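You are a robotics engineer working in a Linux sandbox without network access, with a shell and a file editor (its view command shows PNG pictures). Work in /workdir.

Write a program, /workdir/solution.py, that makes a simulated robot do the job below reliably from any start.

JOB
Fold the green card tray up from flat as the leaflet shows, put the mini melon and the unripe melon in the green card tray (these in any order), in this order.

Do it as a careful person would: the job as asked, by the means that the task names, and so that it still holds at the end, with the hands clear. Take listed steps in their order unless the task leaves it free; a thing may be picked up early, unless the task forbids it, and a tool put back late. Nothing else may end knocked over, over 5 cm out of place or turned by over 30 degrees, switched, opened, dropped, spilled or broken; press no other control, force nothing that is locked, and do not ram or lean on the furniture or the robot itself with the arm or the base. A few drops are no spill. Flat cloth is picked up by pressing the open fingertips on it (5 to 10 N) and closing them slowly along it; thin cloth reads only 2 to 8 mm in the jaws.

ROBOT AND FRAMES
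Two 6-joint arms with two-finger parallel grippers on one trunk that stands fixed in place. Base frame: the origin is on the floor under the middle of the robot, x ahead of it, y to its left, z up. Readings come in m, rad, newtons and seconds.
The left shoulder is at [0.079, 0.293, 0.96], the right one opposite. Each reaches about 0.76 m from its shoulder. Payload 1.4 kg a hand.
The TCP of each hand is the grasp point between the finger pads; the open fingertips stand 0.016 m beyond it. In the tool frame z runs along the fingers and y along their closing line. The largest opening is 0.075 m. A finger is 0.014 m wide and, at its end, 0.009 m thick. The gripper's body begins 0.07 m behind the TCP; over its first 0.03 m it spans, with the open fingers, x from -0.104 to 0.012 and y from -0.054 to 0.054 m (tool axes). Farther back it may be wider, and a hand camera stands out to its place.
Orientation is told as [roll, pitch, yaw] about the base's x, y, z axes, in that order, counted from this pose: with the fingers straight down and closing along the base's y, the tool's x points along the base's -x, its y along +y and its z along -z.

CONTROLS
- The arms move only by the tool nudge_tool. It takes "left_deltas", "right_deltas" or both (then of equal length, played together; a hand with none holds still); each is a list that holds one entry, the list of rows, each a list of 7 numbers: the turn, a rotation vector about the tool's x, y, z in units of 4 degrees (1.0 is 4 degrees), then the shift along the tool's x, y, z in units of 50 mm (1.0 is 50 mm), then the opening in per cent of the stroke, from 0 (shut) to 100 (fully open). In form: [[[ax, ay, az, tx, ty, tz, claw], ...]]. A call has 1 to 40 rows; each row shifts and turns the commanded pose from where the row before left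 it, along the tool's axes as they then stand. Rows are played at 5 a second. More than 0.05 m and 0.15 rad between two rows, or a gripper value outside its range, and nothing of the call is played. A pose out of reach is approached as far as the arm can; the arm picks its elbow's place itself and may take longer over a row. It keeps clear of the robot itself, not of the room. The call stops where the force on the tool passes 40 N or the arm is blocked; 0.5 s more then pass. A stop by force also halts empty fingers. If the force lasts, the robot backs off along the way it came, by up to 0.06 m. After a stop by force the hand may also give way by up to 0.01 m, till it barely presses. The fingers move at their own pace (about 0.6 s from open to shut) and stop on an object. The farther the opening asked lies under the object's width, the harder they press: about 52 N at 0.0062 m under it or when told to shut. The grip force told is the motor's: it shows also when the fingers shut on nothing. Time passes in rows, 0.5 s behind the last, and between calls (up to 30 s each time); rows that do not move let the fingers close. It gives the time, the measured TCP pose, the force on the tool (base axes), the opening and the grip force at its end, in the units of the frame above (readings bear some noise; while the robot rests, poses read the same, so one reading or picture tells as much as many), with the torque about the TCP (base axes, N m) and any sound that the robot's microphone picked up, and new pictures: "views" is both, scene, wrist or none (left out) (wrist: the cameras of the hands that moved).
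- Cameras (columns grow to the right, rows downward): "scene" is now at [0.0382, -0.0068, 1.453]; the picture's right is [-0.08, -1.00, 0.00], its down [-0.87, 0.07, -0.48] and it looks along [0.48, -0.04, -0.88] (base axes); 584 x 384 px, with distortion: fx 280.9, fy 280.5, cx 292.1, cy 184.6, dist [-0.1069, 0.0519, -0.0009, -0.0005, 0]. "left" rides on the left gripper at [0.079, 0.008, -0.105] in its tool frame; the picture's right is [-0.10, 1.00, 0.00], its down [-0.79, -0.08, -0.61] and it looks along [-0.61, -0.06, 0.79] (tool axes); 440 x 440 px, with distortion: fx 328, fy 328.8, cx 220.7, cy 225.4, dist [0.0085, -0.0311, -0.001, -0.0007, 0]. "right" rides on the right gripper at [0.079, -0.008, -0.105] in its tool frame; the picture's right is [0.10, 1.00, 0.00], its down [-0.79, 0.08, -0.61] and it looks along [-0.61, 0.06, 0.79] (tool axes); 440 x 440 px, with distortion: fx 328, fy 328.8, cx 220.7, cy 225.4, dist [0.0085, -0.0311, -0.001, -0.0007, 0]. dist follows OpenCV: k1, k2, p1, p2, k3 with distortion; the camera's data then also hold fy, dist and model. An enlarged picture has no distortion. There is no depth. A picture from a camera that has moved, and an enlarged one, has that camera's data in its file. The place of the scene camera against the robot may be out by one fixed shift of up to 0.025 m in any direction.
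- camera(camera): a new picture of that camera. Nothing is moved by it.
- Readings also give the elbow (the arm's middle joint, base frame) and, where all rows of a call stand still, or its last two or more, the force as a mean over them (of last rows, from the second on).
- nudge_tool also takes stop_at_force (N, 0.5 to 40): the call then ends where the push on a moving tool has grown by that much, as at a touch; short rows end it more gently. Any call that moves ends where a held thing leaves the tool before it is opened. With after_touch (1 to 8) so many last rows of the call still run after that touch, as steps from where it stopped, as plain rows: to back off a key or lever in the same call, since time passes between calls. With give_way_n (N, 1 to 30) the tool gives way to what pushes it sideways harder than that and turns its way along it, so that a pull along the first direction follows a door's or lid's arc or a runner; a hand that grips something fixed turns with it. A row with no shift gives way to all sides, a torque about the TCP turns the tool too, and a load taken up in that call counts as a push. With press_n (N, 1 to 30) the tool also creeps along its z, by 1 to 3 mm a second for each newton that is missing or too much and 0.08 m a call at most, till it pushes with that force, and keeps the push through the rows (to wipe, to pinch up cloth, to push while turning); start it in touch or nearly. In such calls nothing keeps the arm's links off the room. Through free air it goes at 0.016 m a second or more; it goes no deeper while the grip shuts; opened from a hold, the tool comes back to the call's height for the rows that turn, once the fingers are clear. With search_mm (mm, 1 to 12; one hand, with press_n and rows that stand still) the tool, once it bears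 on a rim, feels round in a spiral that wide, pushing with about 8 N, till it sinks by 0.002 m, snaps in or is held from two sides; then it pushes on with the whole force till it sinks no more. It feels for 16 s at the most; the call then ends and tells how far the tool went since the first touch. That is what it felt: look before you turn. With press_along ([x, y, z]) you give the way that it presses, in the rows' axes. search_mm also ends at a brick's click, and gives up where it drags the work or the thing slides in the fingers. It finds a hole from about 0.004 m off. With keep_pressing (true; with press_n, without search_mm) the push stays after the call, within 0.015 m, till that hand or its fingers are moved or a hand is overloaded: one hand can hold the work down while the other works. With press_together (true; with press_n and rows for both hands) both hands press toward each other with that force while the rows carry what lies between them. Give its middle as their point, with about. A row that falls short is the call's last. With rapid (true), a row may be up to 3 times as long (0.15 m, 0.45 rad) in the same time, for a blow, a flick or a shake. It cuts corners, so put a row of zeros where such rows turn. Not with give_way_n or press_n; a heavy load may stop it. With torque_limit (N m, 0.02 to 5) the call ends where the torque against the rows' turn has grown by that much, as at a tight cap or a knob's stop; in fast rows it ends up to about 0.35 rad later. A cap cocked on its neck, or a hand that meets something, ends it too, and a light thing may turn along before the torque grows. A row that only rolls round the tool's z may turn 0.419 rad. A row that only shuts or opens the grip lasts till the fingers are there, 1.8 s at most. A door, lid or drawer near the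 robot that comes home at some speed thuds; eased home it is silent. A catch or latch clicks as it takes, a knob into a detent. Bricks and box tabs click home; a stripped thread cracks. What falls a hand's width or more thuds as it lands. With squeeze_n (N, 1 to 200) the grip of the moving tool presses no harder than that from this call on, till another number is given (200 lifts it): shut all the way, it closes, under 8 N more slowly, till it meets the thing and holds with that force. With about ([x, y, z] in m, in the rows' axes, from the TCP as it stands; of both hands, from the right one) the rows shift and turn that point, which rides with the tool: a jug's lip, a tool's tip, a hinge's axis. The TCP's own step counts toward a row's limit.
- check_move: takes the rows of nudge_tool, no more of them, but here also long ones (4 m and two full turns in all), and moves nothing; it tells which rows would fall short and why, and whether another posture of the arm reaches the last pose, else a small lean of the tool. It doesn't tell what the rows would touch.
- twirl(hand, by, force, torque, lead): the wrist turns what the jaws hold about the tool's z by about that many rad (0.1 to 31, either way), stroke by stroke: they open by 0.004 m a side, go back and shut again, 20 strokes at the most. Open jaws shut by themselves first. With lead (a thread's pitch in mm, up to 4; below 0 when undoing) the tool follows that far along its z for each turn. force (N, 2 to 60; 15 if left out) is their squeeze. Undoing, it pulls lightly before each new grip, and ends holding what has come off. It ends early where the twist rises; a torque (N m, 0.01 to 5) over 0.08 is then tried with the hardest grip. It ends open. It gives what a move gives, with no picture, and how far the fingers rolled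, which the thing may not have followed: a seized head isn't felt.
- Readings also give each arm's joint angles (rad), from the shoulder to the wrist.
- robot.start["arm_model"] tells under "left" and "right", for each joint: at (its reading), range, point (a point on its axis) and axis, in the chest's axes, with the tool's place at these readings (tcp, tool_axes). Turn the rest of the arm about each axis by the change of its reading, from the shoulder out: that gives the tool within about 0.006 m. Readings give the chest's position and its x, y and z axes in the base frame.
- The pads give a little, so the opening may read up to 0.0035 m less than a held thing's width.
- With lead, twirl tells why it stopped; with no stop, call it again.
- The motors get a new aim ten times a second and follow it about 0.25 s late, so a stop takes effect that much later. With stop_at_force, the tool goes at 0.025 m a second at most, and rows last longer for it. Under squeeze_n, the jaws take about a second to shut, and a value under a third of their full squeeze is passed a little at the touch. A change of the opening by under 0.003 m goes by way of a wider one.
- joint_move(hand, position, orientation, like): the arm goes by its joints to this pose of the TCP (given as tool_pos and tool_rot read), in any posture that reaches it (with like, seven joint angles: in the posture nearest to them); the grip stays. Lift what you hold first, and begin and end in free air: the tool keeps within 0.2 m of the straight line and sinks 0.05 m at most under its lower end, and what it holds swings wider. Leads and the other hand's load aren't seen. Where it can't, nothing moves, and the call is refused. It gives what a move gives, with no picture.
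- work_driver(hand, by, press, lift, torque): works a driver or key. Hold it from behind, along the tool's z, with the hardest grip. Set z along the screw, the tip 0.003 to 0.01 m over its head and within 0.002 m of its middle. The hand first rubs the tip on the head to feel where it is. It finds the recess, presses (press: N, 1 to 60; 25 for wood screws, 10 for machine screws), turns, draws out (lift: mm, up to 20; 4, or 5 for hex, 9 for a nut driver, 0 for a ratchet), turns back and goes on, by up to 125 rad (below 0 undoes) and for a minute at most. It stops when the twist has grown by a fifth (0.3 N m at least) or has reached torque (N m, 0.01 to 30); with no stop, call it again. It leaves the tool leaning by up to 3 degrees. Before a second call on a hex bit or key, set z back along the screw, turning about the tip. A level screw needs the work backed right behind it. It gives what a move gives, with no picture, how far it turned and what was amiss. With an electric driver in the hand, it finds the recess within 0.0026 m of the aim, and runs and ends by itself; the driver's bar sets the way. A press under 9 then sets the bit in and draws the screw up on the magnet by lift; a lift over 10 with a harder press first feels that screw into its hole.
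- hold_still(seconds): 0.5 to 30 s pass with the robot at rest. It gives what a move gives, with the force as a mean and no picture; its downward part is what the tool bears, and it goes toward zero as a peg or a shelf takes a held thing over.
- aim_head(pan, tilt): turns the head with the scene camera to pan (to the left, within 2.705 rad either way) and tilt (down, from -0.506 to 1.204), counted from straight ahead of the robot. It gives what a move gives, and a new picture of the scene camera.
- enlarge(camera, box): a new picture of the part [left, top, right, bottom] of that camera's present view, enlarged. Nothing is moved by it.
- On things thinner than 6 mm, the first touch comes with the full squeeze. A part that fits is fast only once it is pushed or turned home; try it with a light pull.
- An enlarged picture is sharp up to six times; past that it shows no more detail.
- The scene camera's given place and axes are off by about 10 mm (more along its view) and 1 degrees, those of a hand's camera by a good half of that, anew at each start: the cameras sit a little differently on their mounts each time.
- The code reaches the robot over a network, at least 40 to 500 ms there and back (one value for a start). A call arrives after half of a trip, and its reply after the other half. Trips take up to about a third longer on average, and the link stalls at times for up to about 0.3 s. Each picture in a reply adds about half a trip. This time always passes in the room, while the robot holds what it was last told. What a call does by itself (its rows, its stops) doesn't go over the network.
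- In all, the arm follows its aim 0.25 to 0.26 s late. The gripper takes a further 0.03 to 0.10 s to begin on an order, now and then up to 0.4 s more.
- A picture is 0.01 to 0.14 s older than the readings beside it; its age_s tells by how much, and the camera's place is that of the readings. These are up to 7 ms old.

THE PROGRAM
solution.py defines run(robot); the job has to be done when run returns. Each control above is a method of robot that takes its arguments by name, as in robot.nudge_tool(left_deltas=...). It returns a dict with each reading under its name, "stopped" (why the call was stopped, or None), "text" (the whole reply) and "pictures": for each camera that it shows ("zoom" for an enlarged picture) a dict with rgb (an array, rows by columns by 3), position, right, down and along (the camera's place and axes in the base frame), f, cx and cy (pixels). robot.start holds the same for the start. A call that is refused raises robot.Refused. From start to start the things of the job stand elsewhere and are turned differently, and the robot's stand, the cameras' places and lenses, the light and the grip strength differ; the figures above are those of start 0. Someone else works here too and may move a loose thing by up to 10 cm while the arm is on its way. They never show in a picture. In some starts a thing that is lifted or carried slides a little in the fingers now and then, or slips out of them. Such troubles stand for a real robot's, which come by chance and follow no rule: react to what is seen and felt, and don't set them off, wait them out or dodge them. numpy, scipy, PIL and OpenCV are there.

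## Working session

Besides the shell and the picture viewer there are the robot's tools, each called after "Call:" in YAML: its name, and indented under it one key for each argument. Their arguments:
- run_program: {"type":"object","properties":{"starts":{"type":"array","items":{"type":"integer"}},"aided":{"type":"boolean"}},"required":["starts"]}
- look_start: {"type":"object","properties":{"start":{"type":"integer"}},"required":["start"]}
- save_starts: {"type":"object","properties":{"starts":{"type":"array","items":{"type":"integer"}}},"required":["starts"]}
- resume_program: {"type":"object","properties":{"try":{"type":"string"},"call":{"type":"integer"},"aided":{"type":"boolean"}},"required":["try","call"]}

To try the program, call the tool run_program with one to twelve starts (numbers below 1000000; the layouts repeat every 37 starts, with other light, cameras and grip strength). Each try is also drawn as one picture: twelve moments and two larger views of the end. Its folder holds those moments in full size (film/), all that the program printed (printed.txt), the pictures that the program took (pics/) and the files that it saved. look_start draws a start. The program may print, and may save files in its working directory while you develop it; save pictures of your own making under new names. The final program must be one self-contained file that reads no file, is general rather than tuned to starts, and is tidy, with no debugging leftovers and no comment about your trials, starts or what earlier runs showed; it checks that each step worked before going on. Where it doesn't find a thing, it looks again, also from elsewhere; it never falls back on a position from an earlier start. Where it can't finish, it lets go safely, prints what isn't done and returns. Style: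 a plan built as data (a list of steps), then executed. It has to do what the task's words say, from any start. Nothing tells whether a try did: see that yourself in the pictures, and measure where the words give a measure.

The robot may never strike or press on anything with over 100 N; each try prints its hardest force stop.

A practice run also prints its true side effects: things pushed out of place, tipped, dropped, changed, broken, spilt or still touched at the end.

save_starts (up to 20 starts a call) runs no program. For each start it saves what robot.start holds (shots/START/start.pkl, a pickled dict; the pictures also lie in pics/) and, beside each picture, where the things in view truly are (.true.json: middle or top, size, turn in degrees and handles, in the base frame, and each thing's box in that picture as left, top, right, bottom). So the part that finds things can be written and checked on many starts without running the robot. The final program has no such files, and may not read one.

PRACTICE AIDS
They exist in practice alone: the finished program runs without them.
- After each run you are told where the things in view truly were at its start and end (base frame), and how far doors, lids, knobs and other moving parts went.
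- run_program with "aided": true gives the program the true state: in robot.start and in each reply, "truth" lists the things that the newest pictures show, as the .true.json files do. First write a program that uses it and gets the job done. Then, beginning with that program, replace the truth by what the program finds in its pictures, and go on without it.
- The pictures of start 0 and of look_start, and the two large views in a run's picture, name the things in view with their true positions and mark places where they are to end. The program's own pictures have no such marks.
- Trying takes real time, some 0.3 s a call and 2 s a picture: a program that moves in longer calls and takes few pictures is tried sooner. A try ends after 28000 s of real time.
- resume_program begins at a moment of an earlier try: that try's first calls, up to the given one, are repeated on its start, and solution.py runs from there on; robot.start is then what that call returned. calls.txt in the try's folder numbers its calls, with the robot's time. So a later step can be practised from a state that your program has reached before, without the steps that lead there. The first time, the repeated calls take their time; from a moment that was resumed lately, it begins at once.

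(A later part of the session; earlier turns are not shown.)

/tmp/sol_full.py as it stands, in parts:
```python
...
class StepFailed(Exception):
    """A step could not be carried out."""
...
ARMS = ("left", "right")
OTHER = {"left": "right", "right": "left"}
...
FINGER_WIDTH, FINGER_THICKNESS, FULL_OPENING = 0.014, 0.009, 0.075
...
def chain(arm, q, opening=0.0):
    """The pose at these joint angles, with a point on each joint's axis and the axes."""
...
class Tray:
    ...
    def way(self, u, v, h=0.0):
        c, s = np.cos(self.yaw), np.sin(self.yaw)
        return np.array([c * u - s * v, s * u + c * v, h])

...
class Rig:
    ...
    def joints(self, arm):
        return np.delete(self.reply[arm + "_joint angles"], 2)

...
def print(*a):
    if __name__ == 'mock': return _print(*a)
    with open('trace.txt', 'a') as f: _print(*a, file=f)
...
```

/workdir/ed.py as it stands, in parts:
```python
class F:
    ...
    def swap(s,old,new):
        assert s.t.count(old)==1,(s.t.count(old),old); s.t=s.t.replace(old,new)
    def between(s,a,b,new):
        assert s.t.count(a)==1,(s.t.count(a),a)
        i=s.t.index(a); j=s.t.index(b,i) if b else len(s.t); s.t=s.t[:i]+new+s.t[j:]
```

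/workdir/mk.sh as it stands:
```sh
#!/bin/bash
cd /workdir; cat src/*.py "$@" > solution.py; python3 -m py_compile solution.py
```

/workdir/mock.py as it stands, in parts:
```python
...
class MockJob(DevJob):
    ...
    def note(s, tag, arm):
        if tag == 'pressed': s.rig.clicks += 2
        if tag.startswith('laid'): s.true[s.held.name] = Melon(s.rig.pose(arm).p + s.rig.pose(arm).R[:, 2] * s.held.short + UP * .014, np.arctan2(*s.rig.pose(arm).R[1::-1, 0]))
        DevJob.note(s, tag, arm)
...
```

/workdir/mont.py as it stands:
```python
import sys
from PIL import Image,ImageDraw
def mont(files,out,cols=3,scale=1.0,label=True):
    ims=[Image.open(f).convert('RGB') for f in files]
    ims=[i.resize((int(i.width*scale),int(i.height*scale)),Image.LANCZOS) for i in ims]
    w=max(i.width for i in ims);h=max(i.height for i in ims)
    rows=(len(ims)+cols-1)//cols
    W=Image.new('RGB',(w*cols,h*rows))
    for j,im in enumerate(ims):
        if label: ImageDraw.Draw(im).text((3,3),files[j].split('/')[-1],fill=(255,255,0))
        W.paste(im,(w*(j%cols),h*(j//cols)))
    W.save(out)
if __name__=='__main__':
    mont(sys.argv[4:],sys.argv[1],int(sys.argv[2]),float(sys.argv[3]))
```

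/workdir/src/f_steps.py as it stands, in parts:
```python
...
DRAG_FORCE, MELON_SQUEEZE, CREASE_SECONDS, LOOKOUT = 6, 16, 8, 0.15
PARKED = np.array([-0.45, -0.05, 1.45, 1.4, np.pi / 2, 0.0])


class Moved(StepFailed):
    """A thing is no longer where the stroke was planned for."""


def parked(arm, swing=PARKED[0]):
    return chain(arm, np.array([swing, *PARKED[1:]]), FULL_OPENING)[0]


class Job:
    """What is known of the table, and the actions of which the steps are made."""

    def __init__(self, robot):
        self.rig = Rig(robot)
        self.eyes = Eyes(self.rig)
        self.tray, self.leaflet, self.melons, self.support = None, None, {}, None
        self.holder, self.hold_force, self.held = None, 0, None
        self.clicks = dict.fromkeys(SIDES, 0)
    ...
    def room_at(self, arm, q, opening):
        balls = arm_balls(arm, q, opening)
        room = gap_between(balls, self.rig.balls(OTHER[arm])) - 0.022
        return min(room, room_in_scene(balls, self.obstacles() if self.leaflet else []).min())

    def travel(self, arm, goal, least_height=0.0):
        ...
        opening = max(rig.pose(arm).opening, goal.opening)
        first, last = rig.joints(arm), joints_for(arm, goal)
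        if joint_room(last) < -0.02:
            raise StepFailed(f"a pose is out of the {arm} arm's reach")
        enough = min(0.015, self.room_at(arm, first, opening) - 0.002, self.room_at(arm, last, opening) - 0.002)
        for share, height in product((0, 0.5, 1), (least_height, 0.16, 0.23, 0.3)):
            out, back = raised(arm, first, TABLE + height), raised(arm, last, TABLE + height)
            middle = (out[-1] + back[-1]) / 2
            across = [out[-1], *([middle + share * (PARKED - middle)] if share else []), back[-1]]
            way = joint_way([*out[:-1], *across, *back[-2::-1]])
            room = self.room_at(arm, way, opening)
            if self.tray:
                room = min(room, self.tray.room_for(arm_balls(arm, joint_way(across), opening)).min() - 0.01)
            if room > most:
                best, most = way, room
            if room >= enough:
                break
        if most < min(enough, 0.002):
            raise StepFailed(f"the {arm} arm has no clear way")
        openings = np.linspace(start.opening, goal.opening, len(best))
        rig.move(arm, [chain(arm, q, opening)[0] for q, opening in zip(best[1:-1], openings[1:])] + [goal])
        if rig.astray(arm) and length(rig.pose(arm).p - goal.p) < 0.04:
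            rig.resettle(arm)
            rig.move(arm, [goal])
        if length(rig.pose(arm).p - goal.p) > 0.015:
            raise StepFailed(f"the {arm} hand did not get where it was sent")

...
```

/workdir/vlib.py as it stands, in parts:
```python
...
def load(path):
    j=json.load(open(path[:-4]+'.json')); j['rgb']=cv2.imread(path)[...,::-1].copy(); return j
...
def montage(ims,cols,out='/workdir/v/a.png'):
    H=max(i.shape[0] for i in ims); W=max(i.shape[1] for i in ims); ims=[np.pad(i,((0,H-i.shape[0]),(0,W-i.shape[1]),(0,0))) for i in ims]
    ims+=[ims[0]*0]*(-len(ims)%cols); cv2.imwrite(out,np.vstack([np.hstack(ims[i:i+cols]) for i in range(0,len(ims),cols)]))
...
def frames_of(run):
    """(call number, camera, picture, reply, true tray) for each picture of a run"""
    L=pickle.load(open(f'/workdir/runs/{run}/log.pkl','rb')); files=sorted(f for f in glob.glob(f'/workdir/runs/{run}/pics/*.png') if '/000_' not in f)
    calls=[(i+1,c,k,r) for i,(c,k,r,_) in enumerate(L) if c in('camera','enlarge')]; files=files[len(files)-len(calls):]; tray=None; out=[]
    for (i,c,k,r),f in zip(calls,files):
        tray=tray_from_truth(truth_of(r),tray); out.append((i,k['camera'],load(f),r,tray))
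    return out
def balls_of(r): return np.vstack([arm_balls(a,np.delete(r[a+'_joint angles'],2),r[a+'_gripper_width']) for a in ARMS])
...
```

```bash
cd /workdir; cat mock.py; cat vlib.py
```

```text
"""Kinematic smoke test: python3 mock.py START [-v].  Strokes are assumed to work, the eyes are faked (-e: real eyes on the start pictures)."""
import os; os.environ['OMP_NUM_THREADS']=os.environ['OPENBLAS_NUM_THREADS']='1'
import sys, json, pickle, time, io, contextlib, numpy as np
G = {'__name__': 'mock'}; import types; sys.modules['mock'] = types.ModuleType('mock'); exec(compile(open('/workdir/solution.py').read(), 'solution.py', 'exec'), G); globals().update({k: v for k, v in G.items() if not k.startswith('__') and k != 'print'})
class Refused(Exception): pass
class Robot:
    Refused = Refused
    def __init__(s, N):
        s.start = pickle.load(open(f'/workdir/shots/{N}/start.pkl', 'rb')); s.clock = 0; s.calls = 0; s.N = N; s.least = 0; s.heard = ''
        s.things = {t['name'].replace('green card tray ', ''): t for c in ('scene', 'left', 'right') for t in json.load(open(f'/workdir/shots/{N}/pics/000_{c}.true.json'))['things']}
        s.P = {a: Pose(np.array(s.start[a+'_tool_pos']), Rotation.from_euler('xyz', s.start[a+'_tool_rot']).as_matrix() @ TOOL_DOWN, .075) for a in ARMS}
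    def reply(s, stopped=None, **k):
        s.calls += 1; r = dict(stopped=stopped, text='', clock=s.clock, heard=s.heard, **k); s.heard = ''
        for a, P in s.P.items():
            P = P.shifted(UP * max(0, TABLE - P.tip[2]))
            q = joints_for(a, P)
            if joint_room(q) < -0.03:
                far = 0
                while np.isnan(q).any(): P = P.shifted(-.002 * unit(P.p - ARM_BASE[a])); q = joints_for(a, P); far += 2
                print('   MOCK out of range', a, far or q.round(2))
            r.update({a+'_tool_pos': list(P.p), a+'_tool_rot': list(Rotation.from_matrix(P.R @ TOOL_DOWN).as_euler('xyz')), a+'_gripper_width': max(P.opening, s.least),
                      a+'_joint angles': list(np.insert(q, 2, 0)), a+'_wrist_force': [0, 0, 0], a+'_finger_force': 0})
        return r
    def nudge_tool(s, squeeze_n=None, **k):
        s.clock += .7
        if squeeze_n: s.least = .053 * (squeeze_n == MELON_SQUEEZE)
        for a in ARMS:
            for row in k.get(a+'_deltas', [[]])[0]:
                row = np.array(row); P = s.P[a]; s.clock += .2
                assert len(k[a+'_deltas'][0]) <= 40 and length(row[3:6]) <= 1 and length(row[:3])*np.radians(4) <= .15 and np.isfinite(row).all(), row
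                s.P[a] = P = Pose(P.p + P.R @ row[3:6]*.05, P.R @ turn(row[:3]*np.radians(4)), row[6]*.00075)
        return s.reply()
    def joint_move(s, hand, position, **k): s.clock += 1; s.P[hand] = Pose(np.array(position), s.P[hand].R, s.P[hand].opening); return s.reply()
    def hold_still(s, seconds): s.clock += seconds; return s.reply()
    def camera(s, camera): return s.reply(pictures={camera: s.start['pictures'][camera]})
    def enlarge(s, camera, box): return s.reply(pictures={'zoom': s.start['pictures'][camera]})
class MockJob(DevJob):
    def __init__(s, robot):
        DevJob.__init__(s, robot); T = robot.things; e = s.eyes
        s.true = {k: Melon(np.array(T[k]['centre']), np.radians(T[k]['yaw'])) for k in MELONS}
        if '-e' in sys.argv: return
        e.hand = e.scene = lambda *a: e.whole_scene
        e.calibrate = lambda hands: Sighting(tray_from_truth(T), np.zeros((7, 6)), 1)
        e.sight = lambda tray, *a: Sighting(tray, np.zeros((3, 6)), 1)
        G['find_leaflet'] = lambda *a: (Leaflet(*pickle.load(open('/workdir/leaf.pkl', 'rb'))[robot.N % 37]), 200)
        G['find_melons'] = lambda *a: {k: (m, 1) for k, m in s.true.items() if not (s.held and s.held.name == k)}
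    def note(s, tag, arm):
        if tag == 'pressed': s.rig.clicks += 2
        if tag.startswith('laid'): s.true[s.held.name] = Melon(s.rig.pose(arm).p + s.rig.pose(arm).R[:, 2] * s.held.short + UP * .014, np.arctan2(*s.rig.pose(arm).R[1::-1, 0]))
        DevJob.note(s, tag, arm)
    def get_set(s, step):
        stroke = step.stroke(s.tray); s.costs.append(plan_hold(step.hold(s.tray, stroke.trays), stroke, s.obstacles())[0]); return DevJob.get_set(s, step)
    costs = []
G['JOB'] = MockJob; G['pushing'] = lambda arm, pose, force: pose
def one(N):
    R = Robot(N); out = io.StringIO(); t0 = time.process_time(); MockJob.costs = []
    with contextlib.redirect_stdout(out):
        try: G['run'](R)
        except Exception: import traceback; print('Trouble', traceback.format_exc()[-700:].replace('\n', '\nTrouble '))
    text = out.getvalue(); t = tray_from_truth(R.things)
    if '-v' not in sys.argv: text = ' ; '.join(dict.fromkeys(l.replace('Trouble in trying to', '!')[:150].split('drag ')[-1] for l in text.split('\n') if any(w in l for w in ('Trouble', 'Stopped', 'MOCK', 'drag'))))
    return f"{N} {fmt(t)[:18]} {R.clock:.0f}s cpu {time.process_time()-t0:.0f} costs {' '.join(f'{c:.0f}' for c in MockJob.costs)} {text}"
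if __name__ == '__main__':
    from multiprocessing import Pool
    Ns = [int(a) for a in sys.argv[1:] if a[0] != '-'] or range(37)
    for line in Pool(2).imap(one, Ns): print(line, flush=True)
import sys, glob, json, pickle, time, types
src=''.join(open(f).read() for f in sorted(glob.glob('/workdir/src/*.py')))+open('/workdir/dev.py').read()
G={'__name__':'mock'}; sys.modules['mock']=types.ModuleType('mock'); exec(compile(src,'all.py','exec'),G); open('/workdir/all.py','w').write(src)
globals().update({k:v for k,v in G.items() if not k.startswith('__') and k!='print'})
def load(path):
    j=json.load(open(path[:-4]+'.json')); j['rgb']=cv2.imread(path)[...,::-1].copy(); return j
def things(n): return {t['name'].replace('green card tray ',''):t for c in('scene','left','right') for t in json.load(open(f'/workdir/shots/{n}/pics/000_{c}.true.json'))['things']}
def start(n): return pickle.load(open(f'/workdir/shots/{n}/start.pkl','rb'))
def picture_of(view):
    g=view.ratios[...,2]; r=g-view.ratios[...,0]; b=r-view.ratios[...,1]
    return np.clip(np.exp(np.dstack([b,g,r]))-6,0,255).astype('u1')
def overlay(view,tray,scale=1,text=''):
    im=cv2.resize(picture_of(view),None,fx=scale,fy=scale)
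    ch,px,nr,sc=MODEL.borders(tray,view); off,hid=border_offsets(view,px,nr,sc,.006)
    for p,o,h in zip(px,off,hid):
        c=(0,255,255) if abs(o)<.0015 else (255,128,0) if h else (0,0,255)
        cv2.circle(im,tuple((((p+.5)*scale-.5)*8).astype(int)),10,c,-1,cv2.LINE_AA,3)
    cv2.putText(im,text,(4,16),0,.5,(255,255,255),1); return im
def montage(ims,cols,out='/workdir/v/a.png'):
    H=max(i.shape[0] for i in ims); W=max(i.shape[1] for i in ims); ims=[np.pad(i,((0,H-i.shape[0]),(0,W-i.shape[1]),(0,0))) for i in ims]
    ims+=[ims[0]*0]*(-len(ims)%cols); cv2.imwrite(out,np.vstack([np.hstack(ims[i:i+cols]) for i in range(0,len(ims),cols)]))
def pose_of(r,arm): return Pose(np.array(r[arm+'_tool_pos']),Rotation.from_euler('xyz',r[arm+'_tool_rot']).as_matrix()@TOOL_DOWN,r[arm+'_gripper_width'])
def frames_of(run):
    """(call number, camera, picture, reply, true tray) for each picture of a run"""
    L=pickle.load(open(f'/workdir/runs/{run}/log.pkl','rb')); files=sorted(f for f in glob.glob(f'/workdir/runs/{run}/pics/*.png') if '/000_' not in f)
    calls=[(i+1,c,k,r) for i,(c,k,r,_) in enumerate(L) if c in('camera','enlarge')]; files=files[len(files)-len(calls):]; tray=None; out=[]
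    for (i,c,k,r),f in zip(calls,files):
        tray=tray_from_truth(truth_of(r),tray); out.append((i,k['camera'],load(f),r,tray))
    return out
def balls_of(r): return np.vstack([arm_balls(a,np.delete(r[a+'_joint angles'],2),r[a+'_gripper_width']) for a in ARMS])
def scene_view(n):
    st=start(n); T=things(n); true=tray_from_truth(T); pic=st['pictures']['scene']; v=View.of(pic,colour_cast(pic),(.02,.02))
    t=locate_tray(true,[v],(.06,.06,.1)); e=np.r_[true.x-t.x,true.y-t.y,0,0,0,0]
    _,e,_=refine(true,np.full(13,1e-5),[v],e[None],[.03,.02,.012,.008,.005,.003]); return v.moved(e[0])
```

```bash
cd /workdir && pkill -f mock.py; ls runs/048_start6 runs/048_start6/film runs/048_start6/pics; cat runs/048_start6/calls.txt | cut -c1-250; cat runs/048_start6/printed.txt | tail -20
```

```text
runs/048_start6:
calls.txt
film
film.png
log.pkl
pics
printed.txt
solution.py
trace.txt

runs/048_start6/film:
00_0s.png
01_0s.png
02_5s.png
03_5s.png
04_5s.png
05_5s.png
06_14s.png
07_14s.png
08_14s.png
09_14s.png
10_14s.png
11_14s.png

runs/048_start6/pics:
000_left.json
000_left.png
000_right.json
000_right.png
000_scene.json
000_scene.png
1 2.5 s nudge_tool
2 5.0 s nudge_tool
3 5.9 s joint_move
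4 8.8 s nudge_tool
5 9.7 s joint_move
6 13.5 s nudge_tool
  File "<frozen runpy>", line 88, in _run_code
  File "solution.py", line 1772, in run
    job.survey()
    ~~~~~~~~~~^^
  File "solution.py", line 1873, in survey
    Job.survey(self); T = TRUE['things']
    ~~~~~~~~~~^^^^^^
  File "solution.py", line 1243, in survey
    hands = self.look_round()
  File "solution.py", line 1231, in look_round
    self.travel(arm, parked(arm))
    ~~~~~~~~~~~^^^^^^^^^^^^^^^^^^
  File "solution.py", line 1332, in travel
    rig.move(arm, [chain(arm, q, opening)[0] for q, opening in zip(best[1:-1], openings[1:])] + [goal])
    ~~~~~~~~^^^^^^^^^^^^^^^^^^^^^^^^^^^^^^^^^^^^^^^^^^^^^^^^^^^^^^^^^^^^^^^^^^^^^^^^^^^^^^^^^^^^^^^^^^^
  File "solution.py", line 364, in move
    raise StepFailed(f"the {arm} hand was stopped: {self.reply['stopped']}")
<run_path>.StepFailed: the right hand was stopped: stopped in row 15 (right hand): the force on the tool passed its limit at 49 N (the readings are from after the stop); the commanded pose is now the measured one
```

```bash
cd /workdir && python3 mont.py v/a.png 2 1 runs/048_start6/film/00_0s.png runs/048_start6/film/02_5s.png runs/048_start6/film/06_14s.png runs/048_start6/pics/000_scene.png
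cat > t.py <<'E'
import pickle, numpy as np
np.set_printoptions(precision=3, suppress=True)
f=open('runs/048_start6/log.pkl','rb')
while True:
    try: it=pickle.load(f)
    except EOFError: break
    if it[0]=='call':
        r=it[4]; print(it[1],it[2],np.array(r['right_tool_pos']),np.array(r['right_joint angles']),r['right_wrist_force'],r['right_elbow'])
E
python3 t.py
```

```text
1 nudge_tool [ 0.265 -0.071  1.008] [0.745 0.257 0.    1.421 1.457 1.571 0.74 ] [0.3, 0.4, 0.7] [0.1272, -0.2442, 1.2154]
2 nudge_tool [ 0.229 -0.105  1.129] [ 0.744 -0.192  0.     1.415  1.463  1.576  0.744] [-1.2, 0.7, 0.9] [0.0378, -0.3236, 1.2172]
3 joint_move [ 0.229 -0.105  1.129] [ 0.744 -0.192  0.     1.415  1.463  1.576  0.744] [0.4, 0.7, 1.3] [0.0378, -0.3236, 1.2172]
4 nudge_tool [ 0.229 -0.105  1.129] [ 0.744 -0.192  0.     1.417  1.463  1.576  0.744] [-0.1, 0.4, 0.9] [0.0378, -0.3236, 1.2172]
5 joint_move [ 0.229 -0.105  1.129] [ 0.744 -0.192  0.     1.415  1.463  1.578  0.744] [-0.4, 1.3, -0.2] [0.0378, -0.3236, 1.2172]
6 nudge_tool [ 0.314 -0.362  1.094] [-0.349 -0.077  0.     1.435  1.464  1.384 -0.066] [-0.7, 4.5, 2.3] [0.0579, -0.2994, 1.2215]
```

View /workdir/v/a.png

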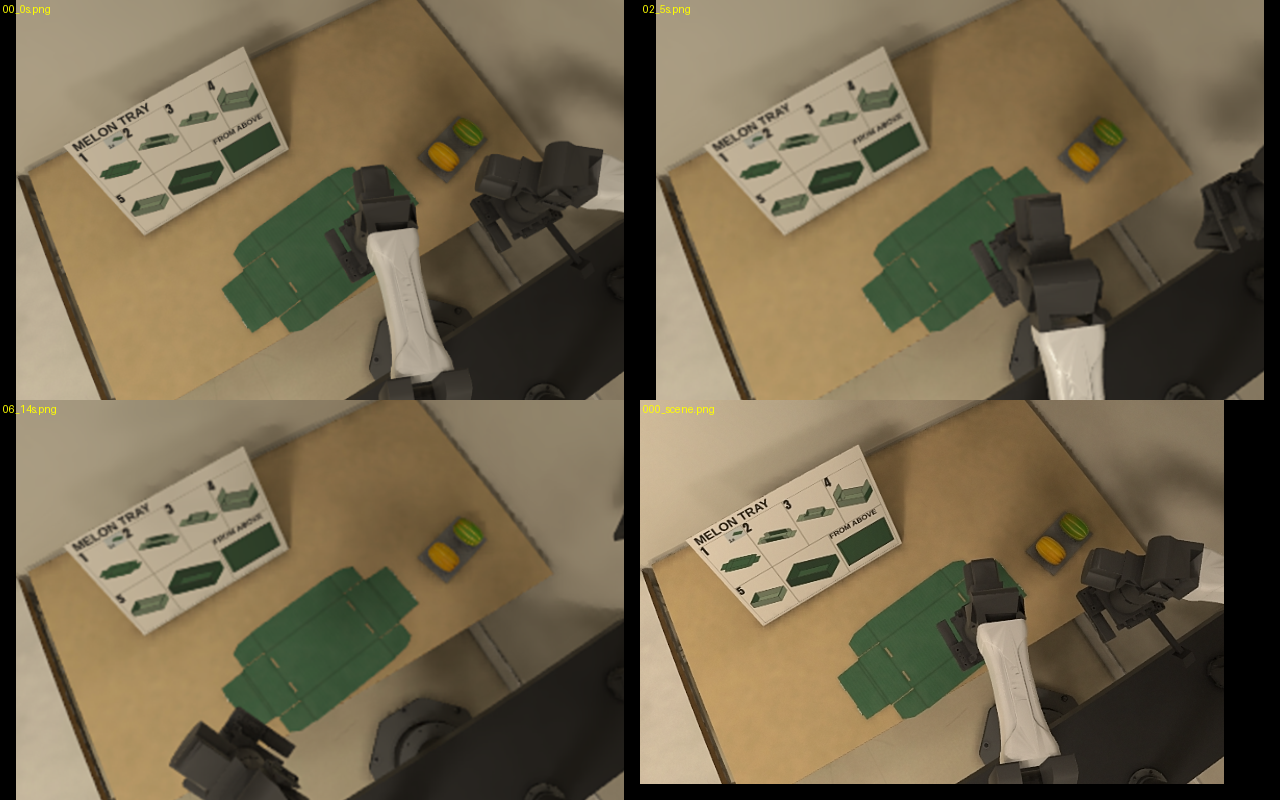

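```bash
cd /workdir && python3 - <<'E'
from ed import F
with F('vlib.py') as f:
    f.between("def frames_of(run):", "def balls_of(r)", '''def log_of(run):
    f=open(f'/workdir/runs/{run}/log.pkl','rb'); L=[]
    while True:
        try: L.append(pickle.load(f))
        except Exception: return L
def decode(p): return {**p,'rgb':cv2.imdecode(np.frombuffer(p['rgb'],'u1'),1)}
def shots_of(run,L=None):
    """call number -> (camera, picture, reply)"""
    return {it[1]:(it[3]['camera'],it[5],it[4]) for it in L or log_of(run) if it[0]=='call' and it[5]}
def show(run,ns,cols=4,scale=1):
    S=shots_of(run); ims=[]
    for n in ns:
        im=cv2.resize(decode(S[n][1])['rgb'][...,::-1],None,fx=scale,fy=scale,interpolation=cv2.INTER_AREA).copy(); cv2.putText(im,f'{n} {S[n][0]}',(4,16),0,.5,(255,255,255),1); ims.append(im)
    return ims
''')
E
cat ed.py; grep -n "def balls_of" vlib.py
cat > t.py <<'E'
from vlib import *
for run in ('048_start34','048_start0'):
    print(run,[(n,s[0][0]) for n,s in shots_of(run).items()])
E
python3 t.py
```

```text
class F:
    def __init__(s,p): s.p='/workdir/'+p; s.t=open(s.p).read()
    def __enter__(s): return s
    def __exit__(s,e,*a):
        if e is None: open(s.p,'w').write(s.t)
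    def swap(s,old,new):
        assert s.t.count(old)==1,(s.t.count(old),old); s.t=s.t.replace(old,new)
    def between(s,a,b,new):
        assert s.t.count(a)==1,(s.t.count(a),a)
        i=s.t.index(a); j=s.t.index(b,i) if b else len(s.t); s.t=s.t[:i]+new+s.t[j:]
37:def balls_of(r): return np.vstack([arm_balls(a,np.delete(r[a+'_joint angles'],2),r[a+'_gripper_width']) for a in ARMS])
048_start34 [(8, 'l'), (10, 'l'), (12, 'l'), (15, 'r'), (17, 'r'), (19, 'r'), (21, 's'), (22, 's'), (23, 's'), (25, 'r'), (27, 'r'), (33, 'r'), (34, 's'), (45, 'r'), (46, 's'), (47, 'r'), (48, 's'), (50, 'r'), (52, 'r'), (60, 'l'), (62, 'l'), (64, 'l'), (67, 'r'), (69, 'r'), (71, 'r'), (73, 's'), (76, 'l'), (77, 'r'), (78, 's')]
048_start0 [(8, 'l'), (10, 'l'), (12, 'l'), (15, 'r'), (17, 'r'), (19, 'r'), (21, 's'), (22, 's'), (23, 's'), (25, 'r'), (27, 'r'), (37, 'l'), (38, 'r'), (39, 's'), (44, 'l'), (46, 'l'), (48, 'l'), (51, 'r'), (53, 'r'), (55, 'r'), (57, 's'), (59, 'l'), (62, 'l'), (64, 'l'), (69, 'l'), (71, 'l'), (73, 'l'), (76, 'r'), (78, 'r'), (80, 'r'), (82, 's'), (84, 'l'), (87, 'l'), (89, 'l')]
```

```bash
cd /workdir && cat > t.py <<'E'
from vlib import *
montage(show('048_start34',[25,27,50,52],scale=.8)+show('048_start0',[25,27,59,64],scale=.8),4)
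E
python3 t.py
```

```text
(no output)
```

View /workdir/v/a.png

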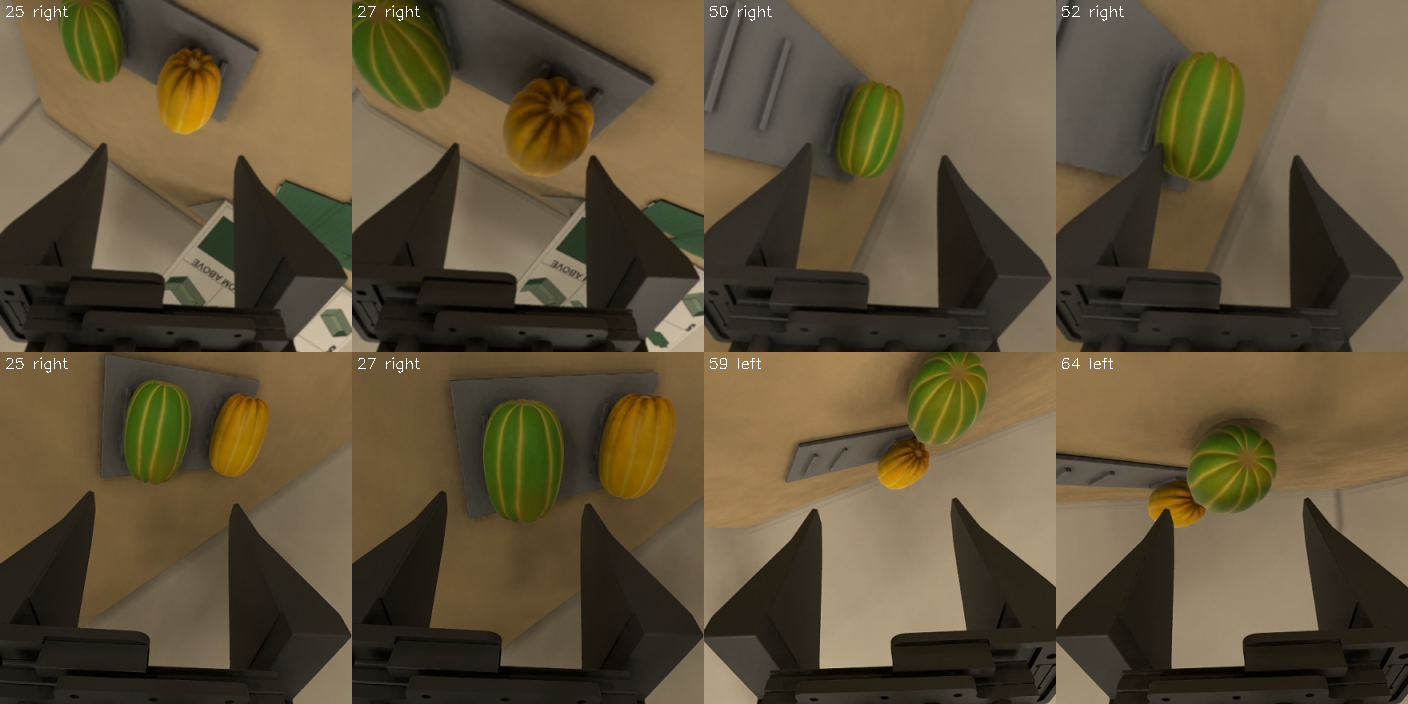

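```bash
cd /workdir && python3 - <<'E'
from ed import F
with F('src/f_steps.py') as f:
    f.between('PARKED = np.array', 'class Moved', '''PARKED = {arm: np.array([swing, -0.05, 1.45, 1.4, np.pi / 2, 0.0]) for arm, swing in zip(ARMS, (-0.4, 0.05))}


''')
    f.between('def parked(arm', 'class Job', '''def parked(arm, swing=None):
    """A pose high up and out of the way. The right arm stays in front of its shoulder: the table may end at a wall there."""
    return chain(arm, PARKED[arm] if swing is None else np.array([swing, *PARKED[arm][1:]]), FULL_OPENING)[0]


''')
    f.swap('share * (PARKED - middle)', 'share * (PARKED[arm] - middle)')
    f.swap('''            raise StepFailed(f"the {arm} arm has no clear way")''', '''            self.note(f"NOWAY {most:.3f} {enough:.3f} {self.room_at(arm, first, opening):.3f} {self.room_at(arm, last, opening):.3f} {first.round(2)} {last.round(2)} {rig.joints(OTHER[arm]).round(2)}", arm)
            raise StepFailed(f"the {arm} arm has no clear way")''')
E
./mk.sh dev.py; python3 mock.py 19 25 -v | grep -v "^   aim\|SEE\|at edge\|lifted" | cut -c1-220 | awk '!s[$0]++' | head -50
```

```text
19 (0.516,0.258,-112) 213s cpu 19 costs 2 2 2 2 2 2 2    melons m [ 0.597 -0.21   0.772] u [ 0.538 -0.131  0.772]
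leaflet [0.723 0.411] -1 False
== #14 drag to (0.426,0.168,-112) 
== #22 46s lift the far long wall
   hold [ 85. -25.] posture l at [ 50. 132.   0.] z(0.13,0.10) x-1
== #38 82s lift the near long wall
   NOWAY -0.003 0.011 0.180 0.013 [ 0.05 -0.05  1.45  1.4   1.57  0.  ] [ 1.1   0.92  1.18  0.8   1.45 -0.06] [0.3  1.02 1.26 1.09 1.44 1.48] r [452.  92. 328.] F[0. 0. 0.] w75
Trouble in trying to lift the near long wall: the right arm has no clear way
== #52 113s lift the near long wall
== #63 133s lift the near long wall
== #74 152s lift the near long wall
== #85 172s lift the near long wall
== #96 191s lift the near long wall
Stopped: could not lift the near long wall. Not done: raise the long walls; turn the ears in; close the right end; close the left end; put the melons in the tray.

25 (0.274,0.144,-77)  199s cpu 60 costs 1 1 1 1 1 1 1    melons m [ 0.675 -0.143  0.772] u [ 0.69  -0.045  0.772]
leaflet [0.473 0.284] 32 False
== #14 drag to (0.394,-0.006,-77) 
== #22 49s lift the far long wall
   hold [ 85. -25.] posture r at [ 80. 132.   0.] z(-0.13,0.10) x-179
== #38 76s lift the near long wall
   NOWAY -0.021 -0.004 -0.002 0.180 [ 1.01  0.84  1.16  0.93  1.73 -1.38] [-0.4  -0.05  1.45  1.4   1.57  0.  ] [0.35 1.07 0.53 1.23 1.46 1.69] l [ 85. -25. 104.] F[0. 0. 0.] w0
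Trouble in trying to lift the near long wall: the left arm has no clear way
== #47 96s lift the near long wall
   NOWAY -0.014 0.015 0.180 0.023 [-0.4  -0.05  1.45  1.4   1.57 -0.  ] [ 1.06  0.84  1.32  0.77  1.41 -0.26] [0.35 1.02 1.24 1.07 1.4  1.69] l [-422.   22.  328.] F[0. 0. 0.] w75
== #57 115s lift the near long wall
== #68 136s lift the near long wall
== #79 156s lift the near long wall
== #90 176s lift the near long wall
```

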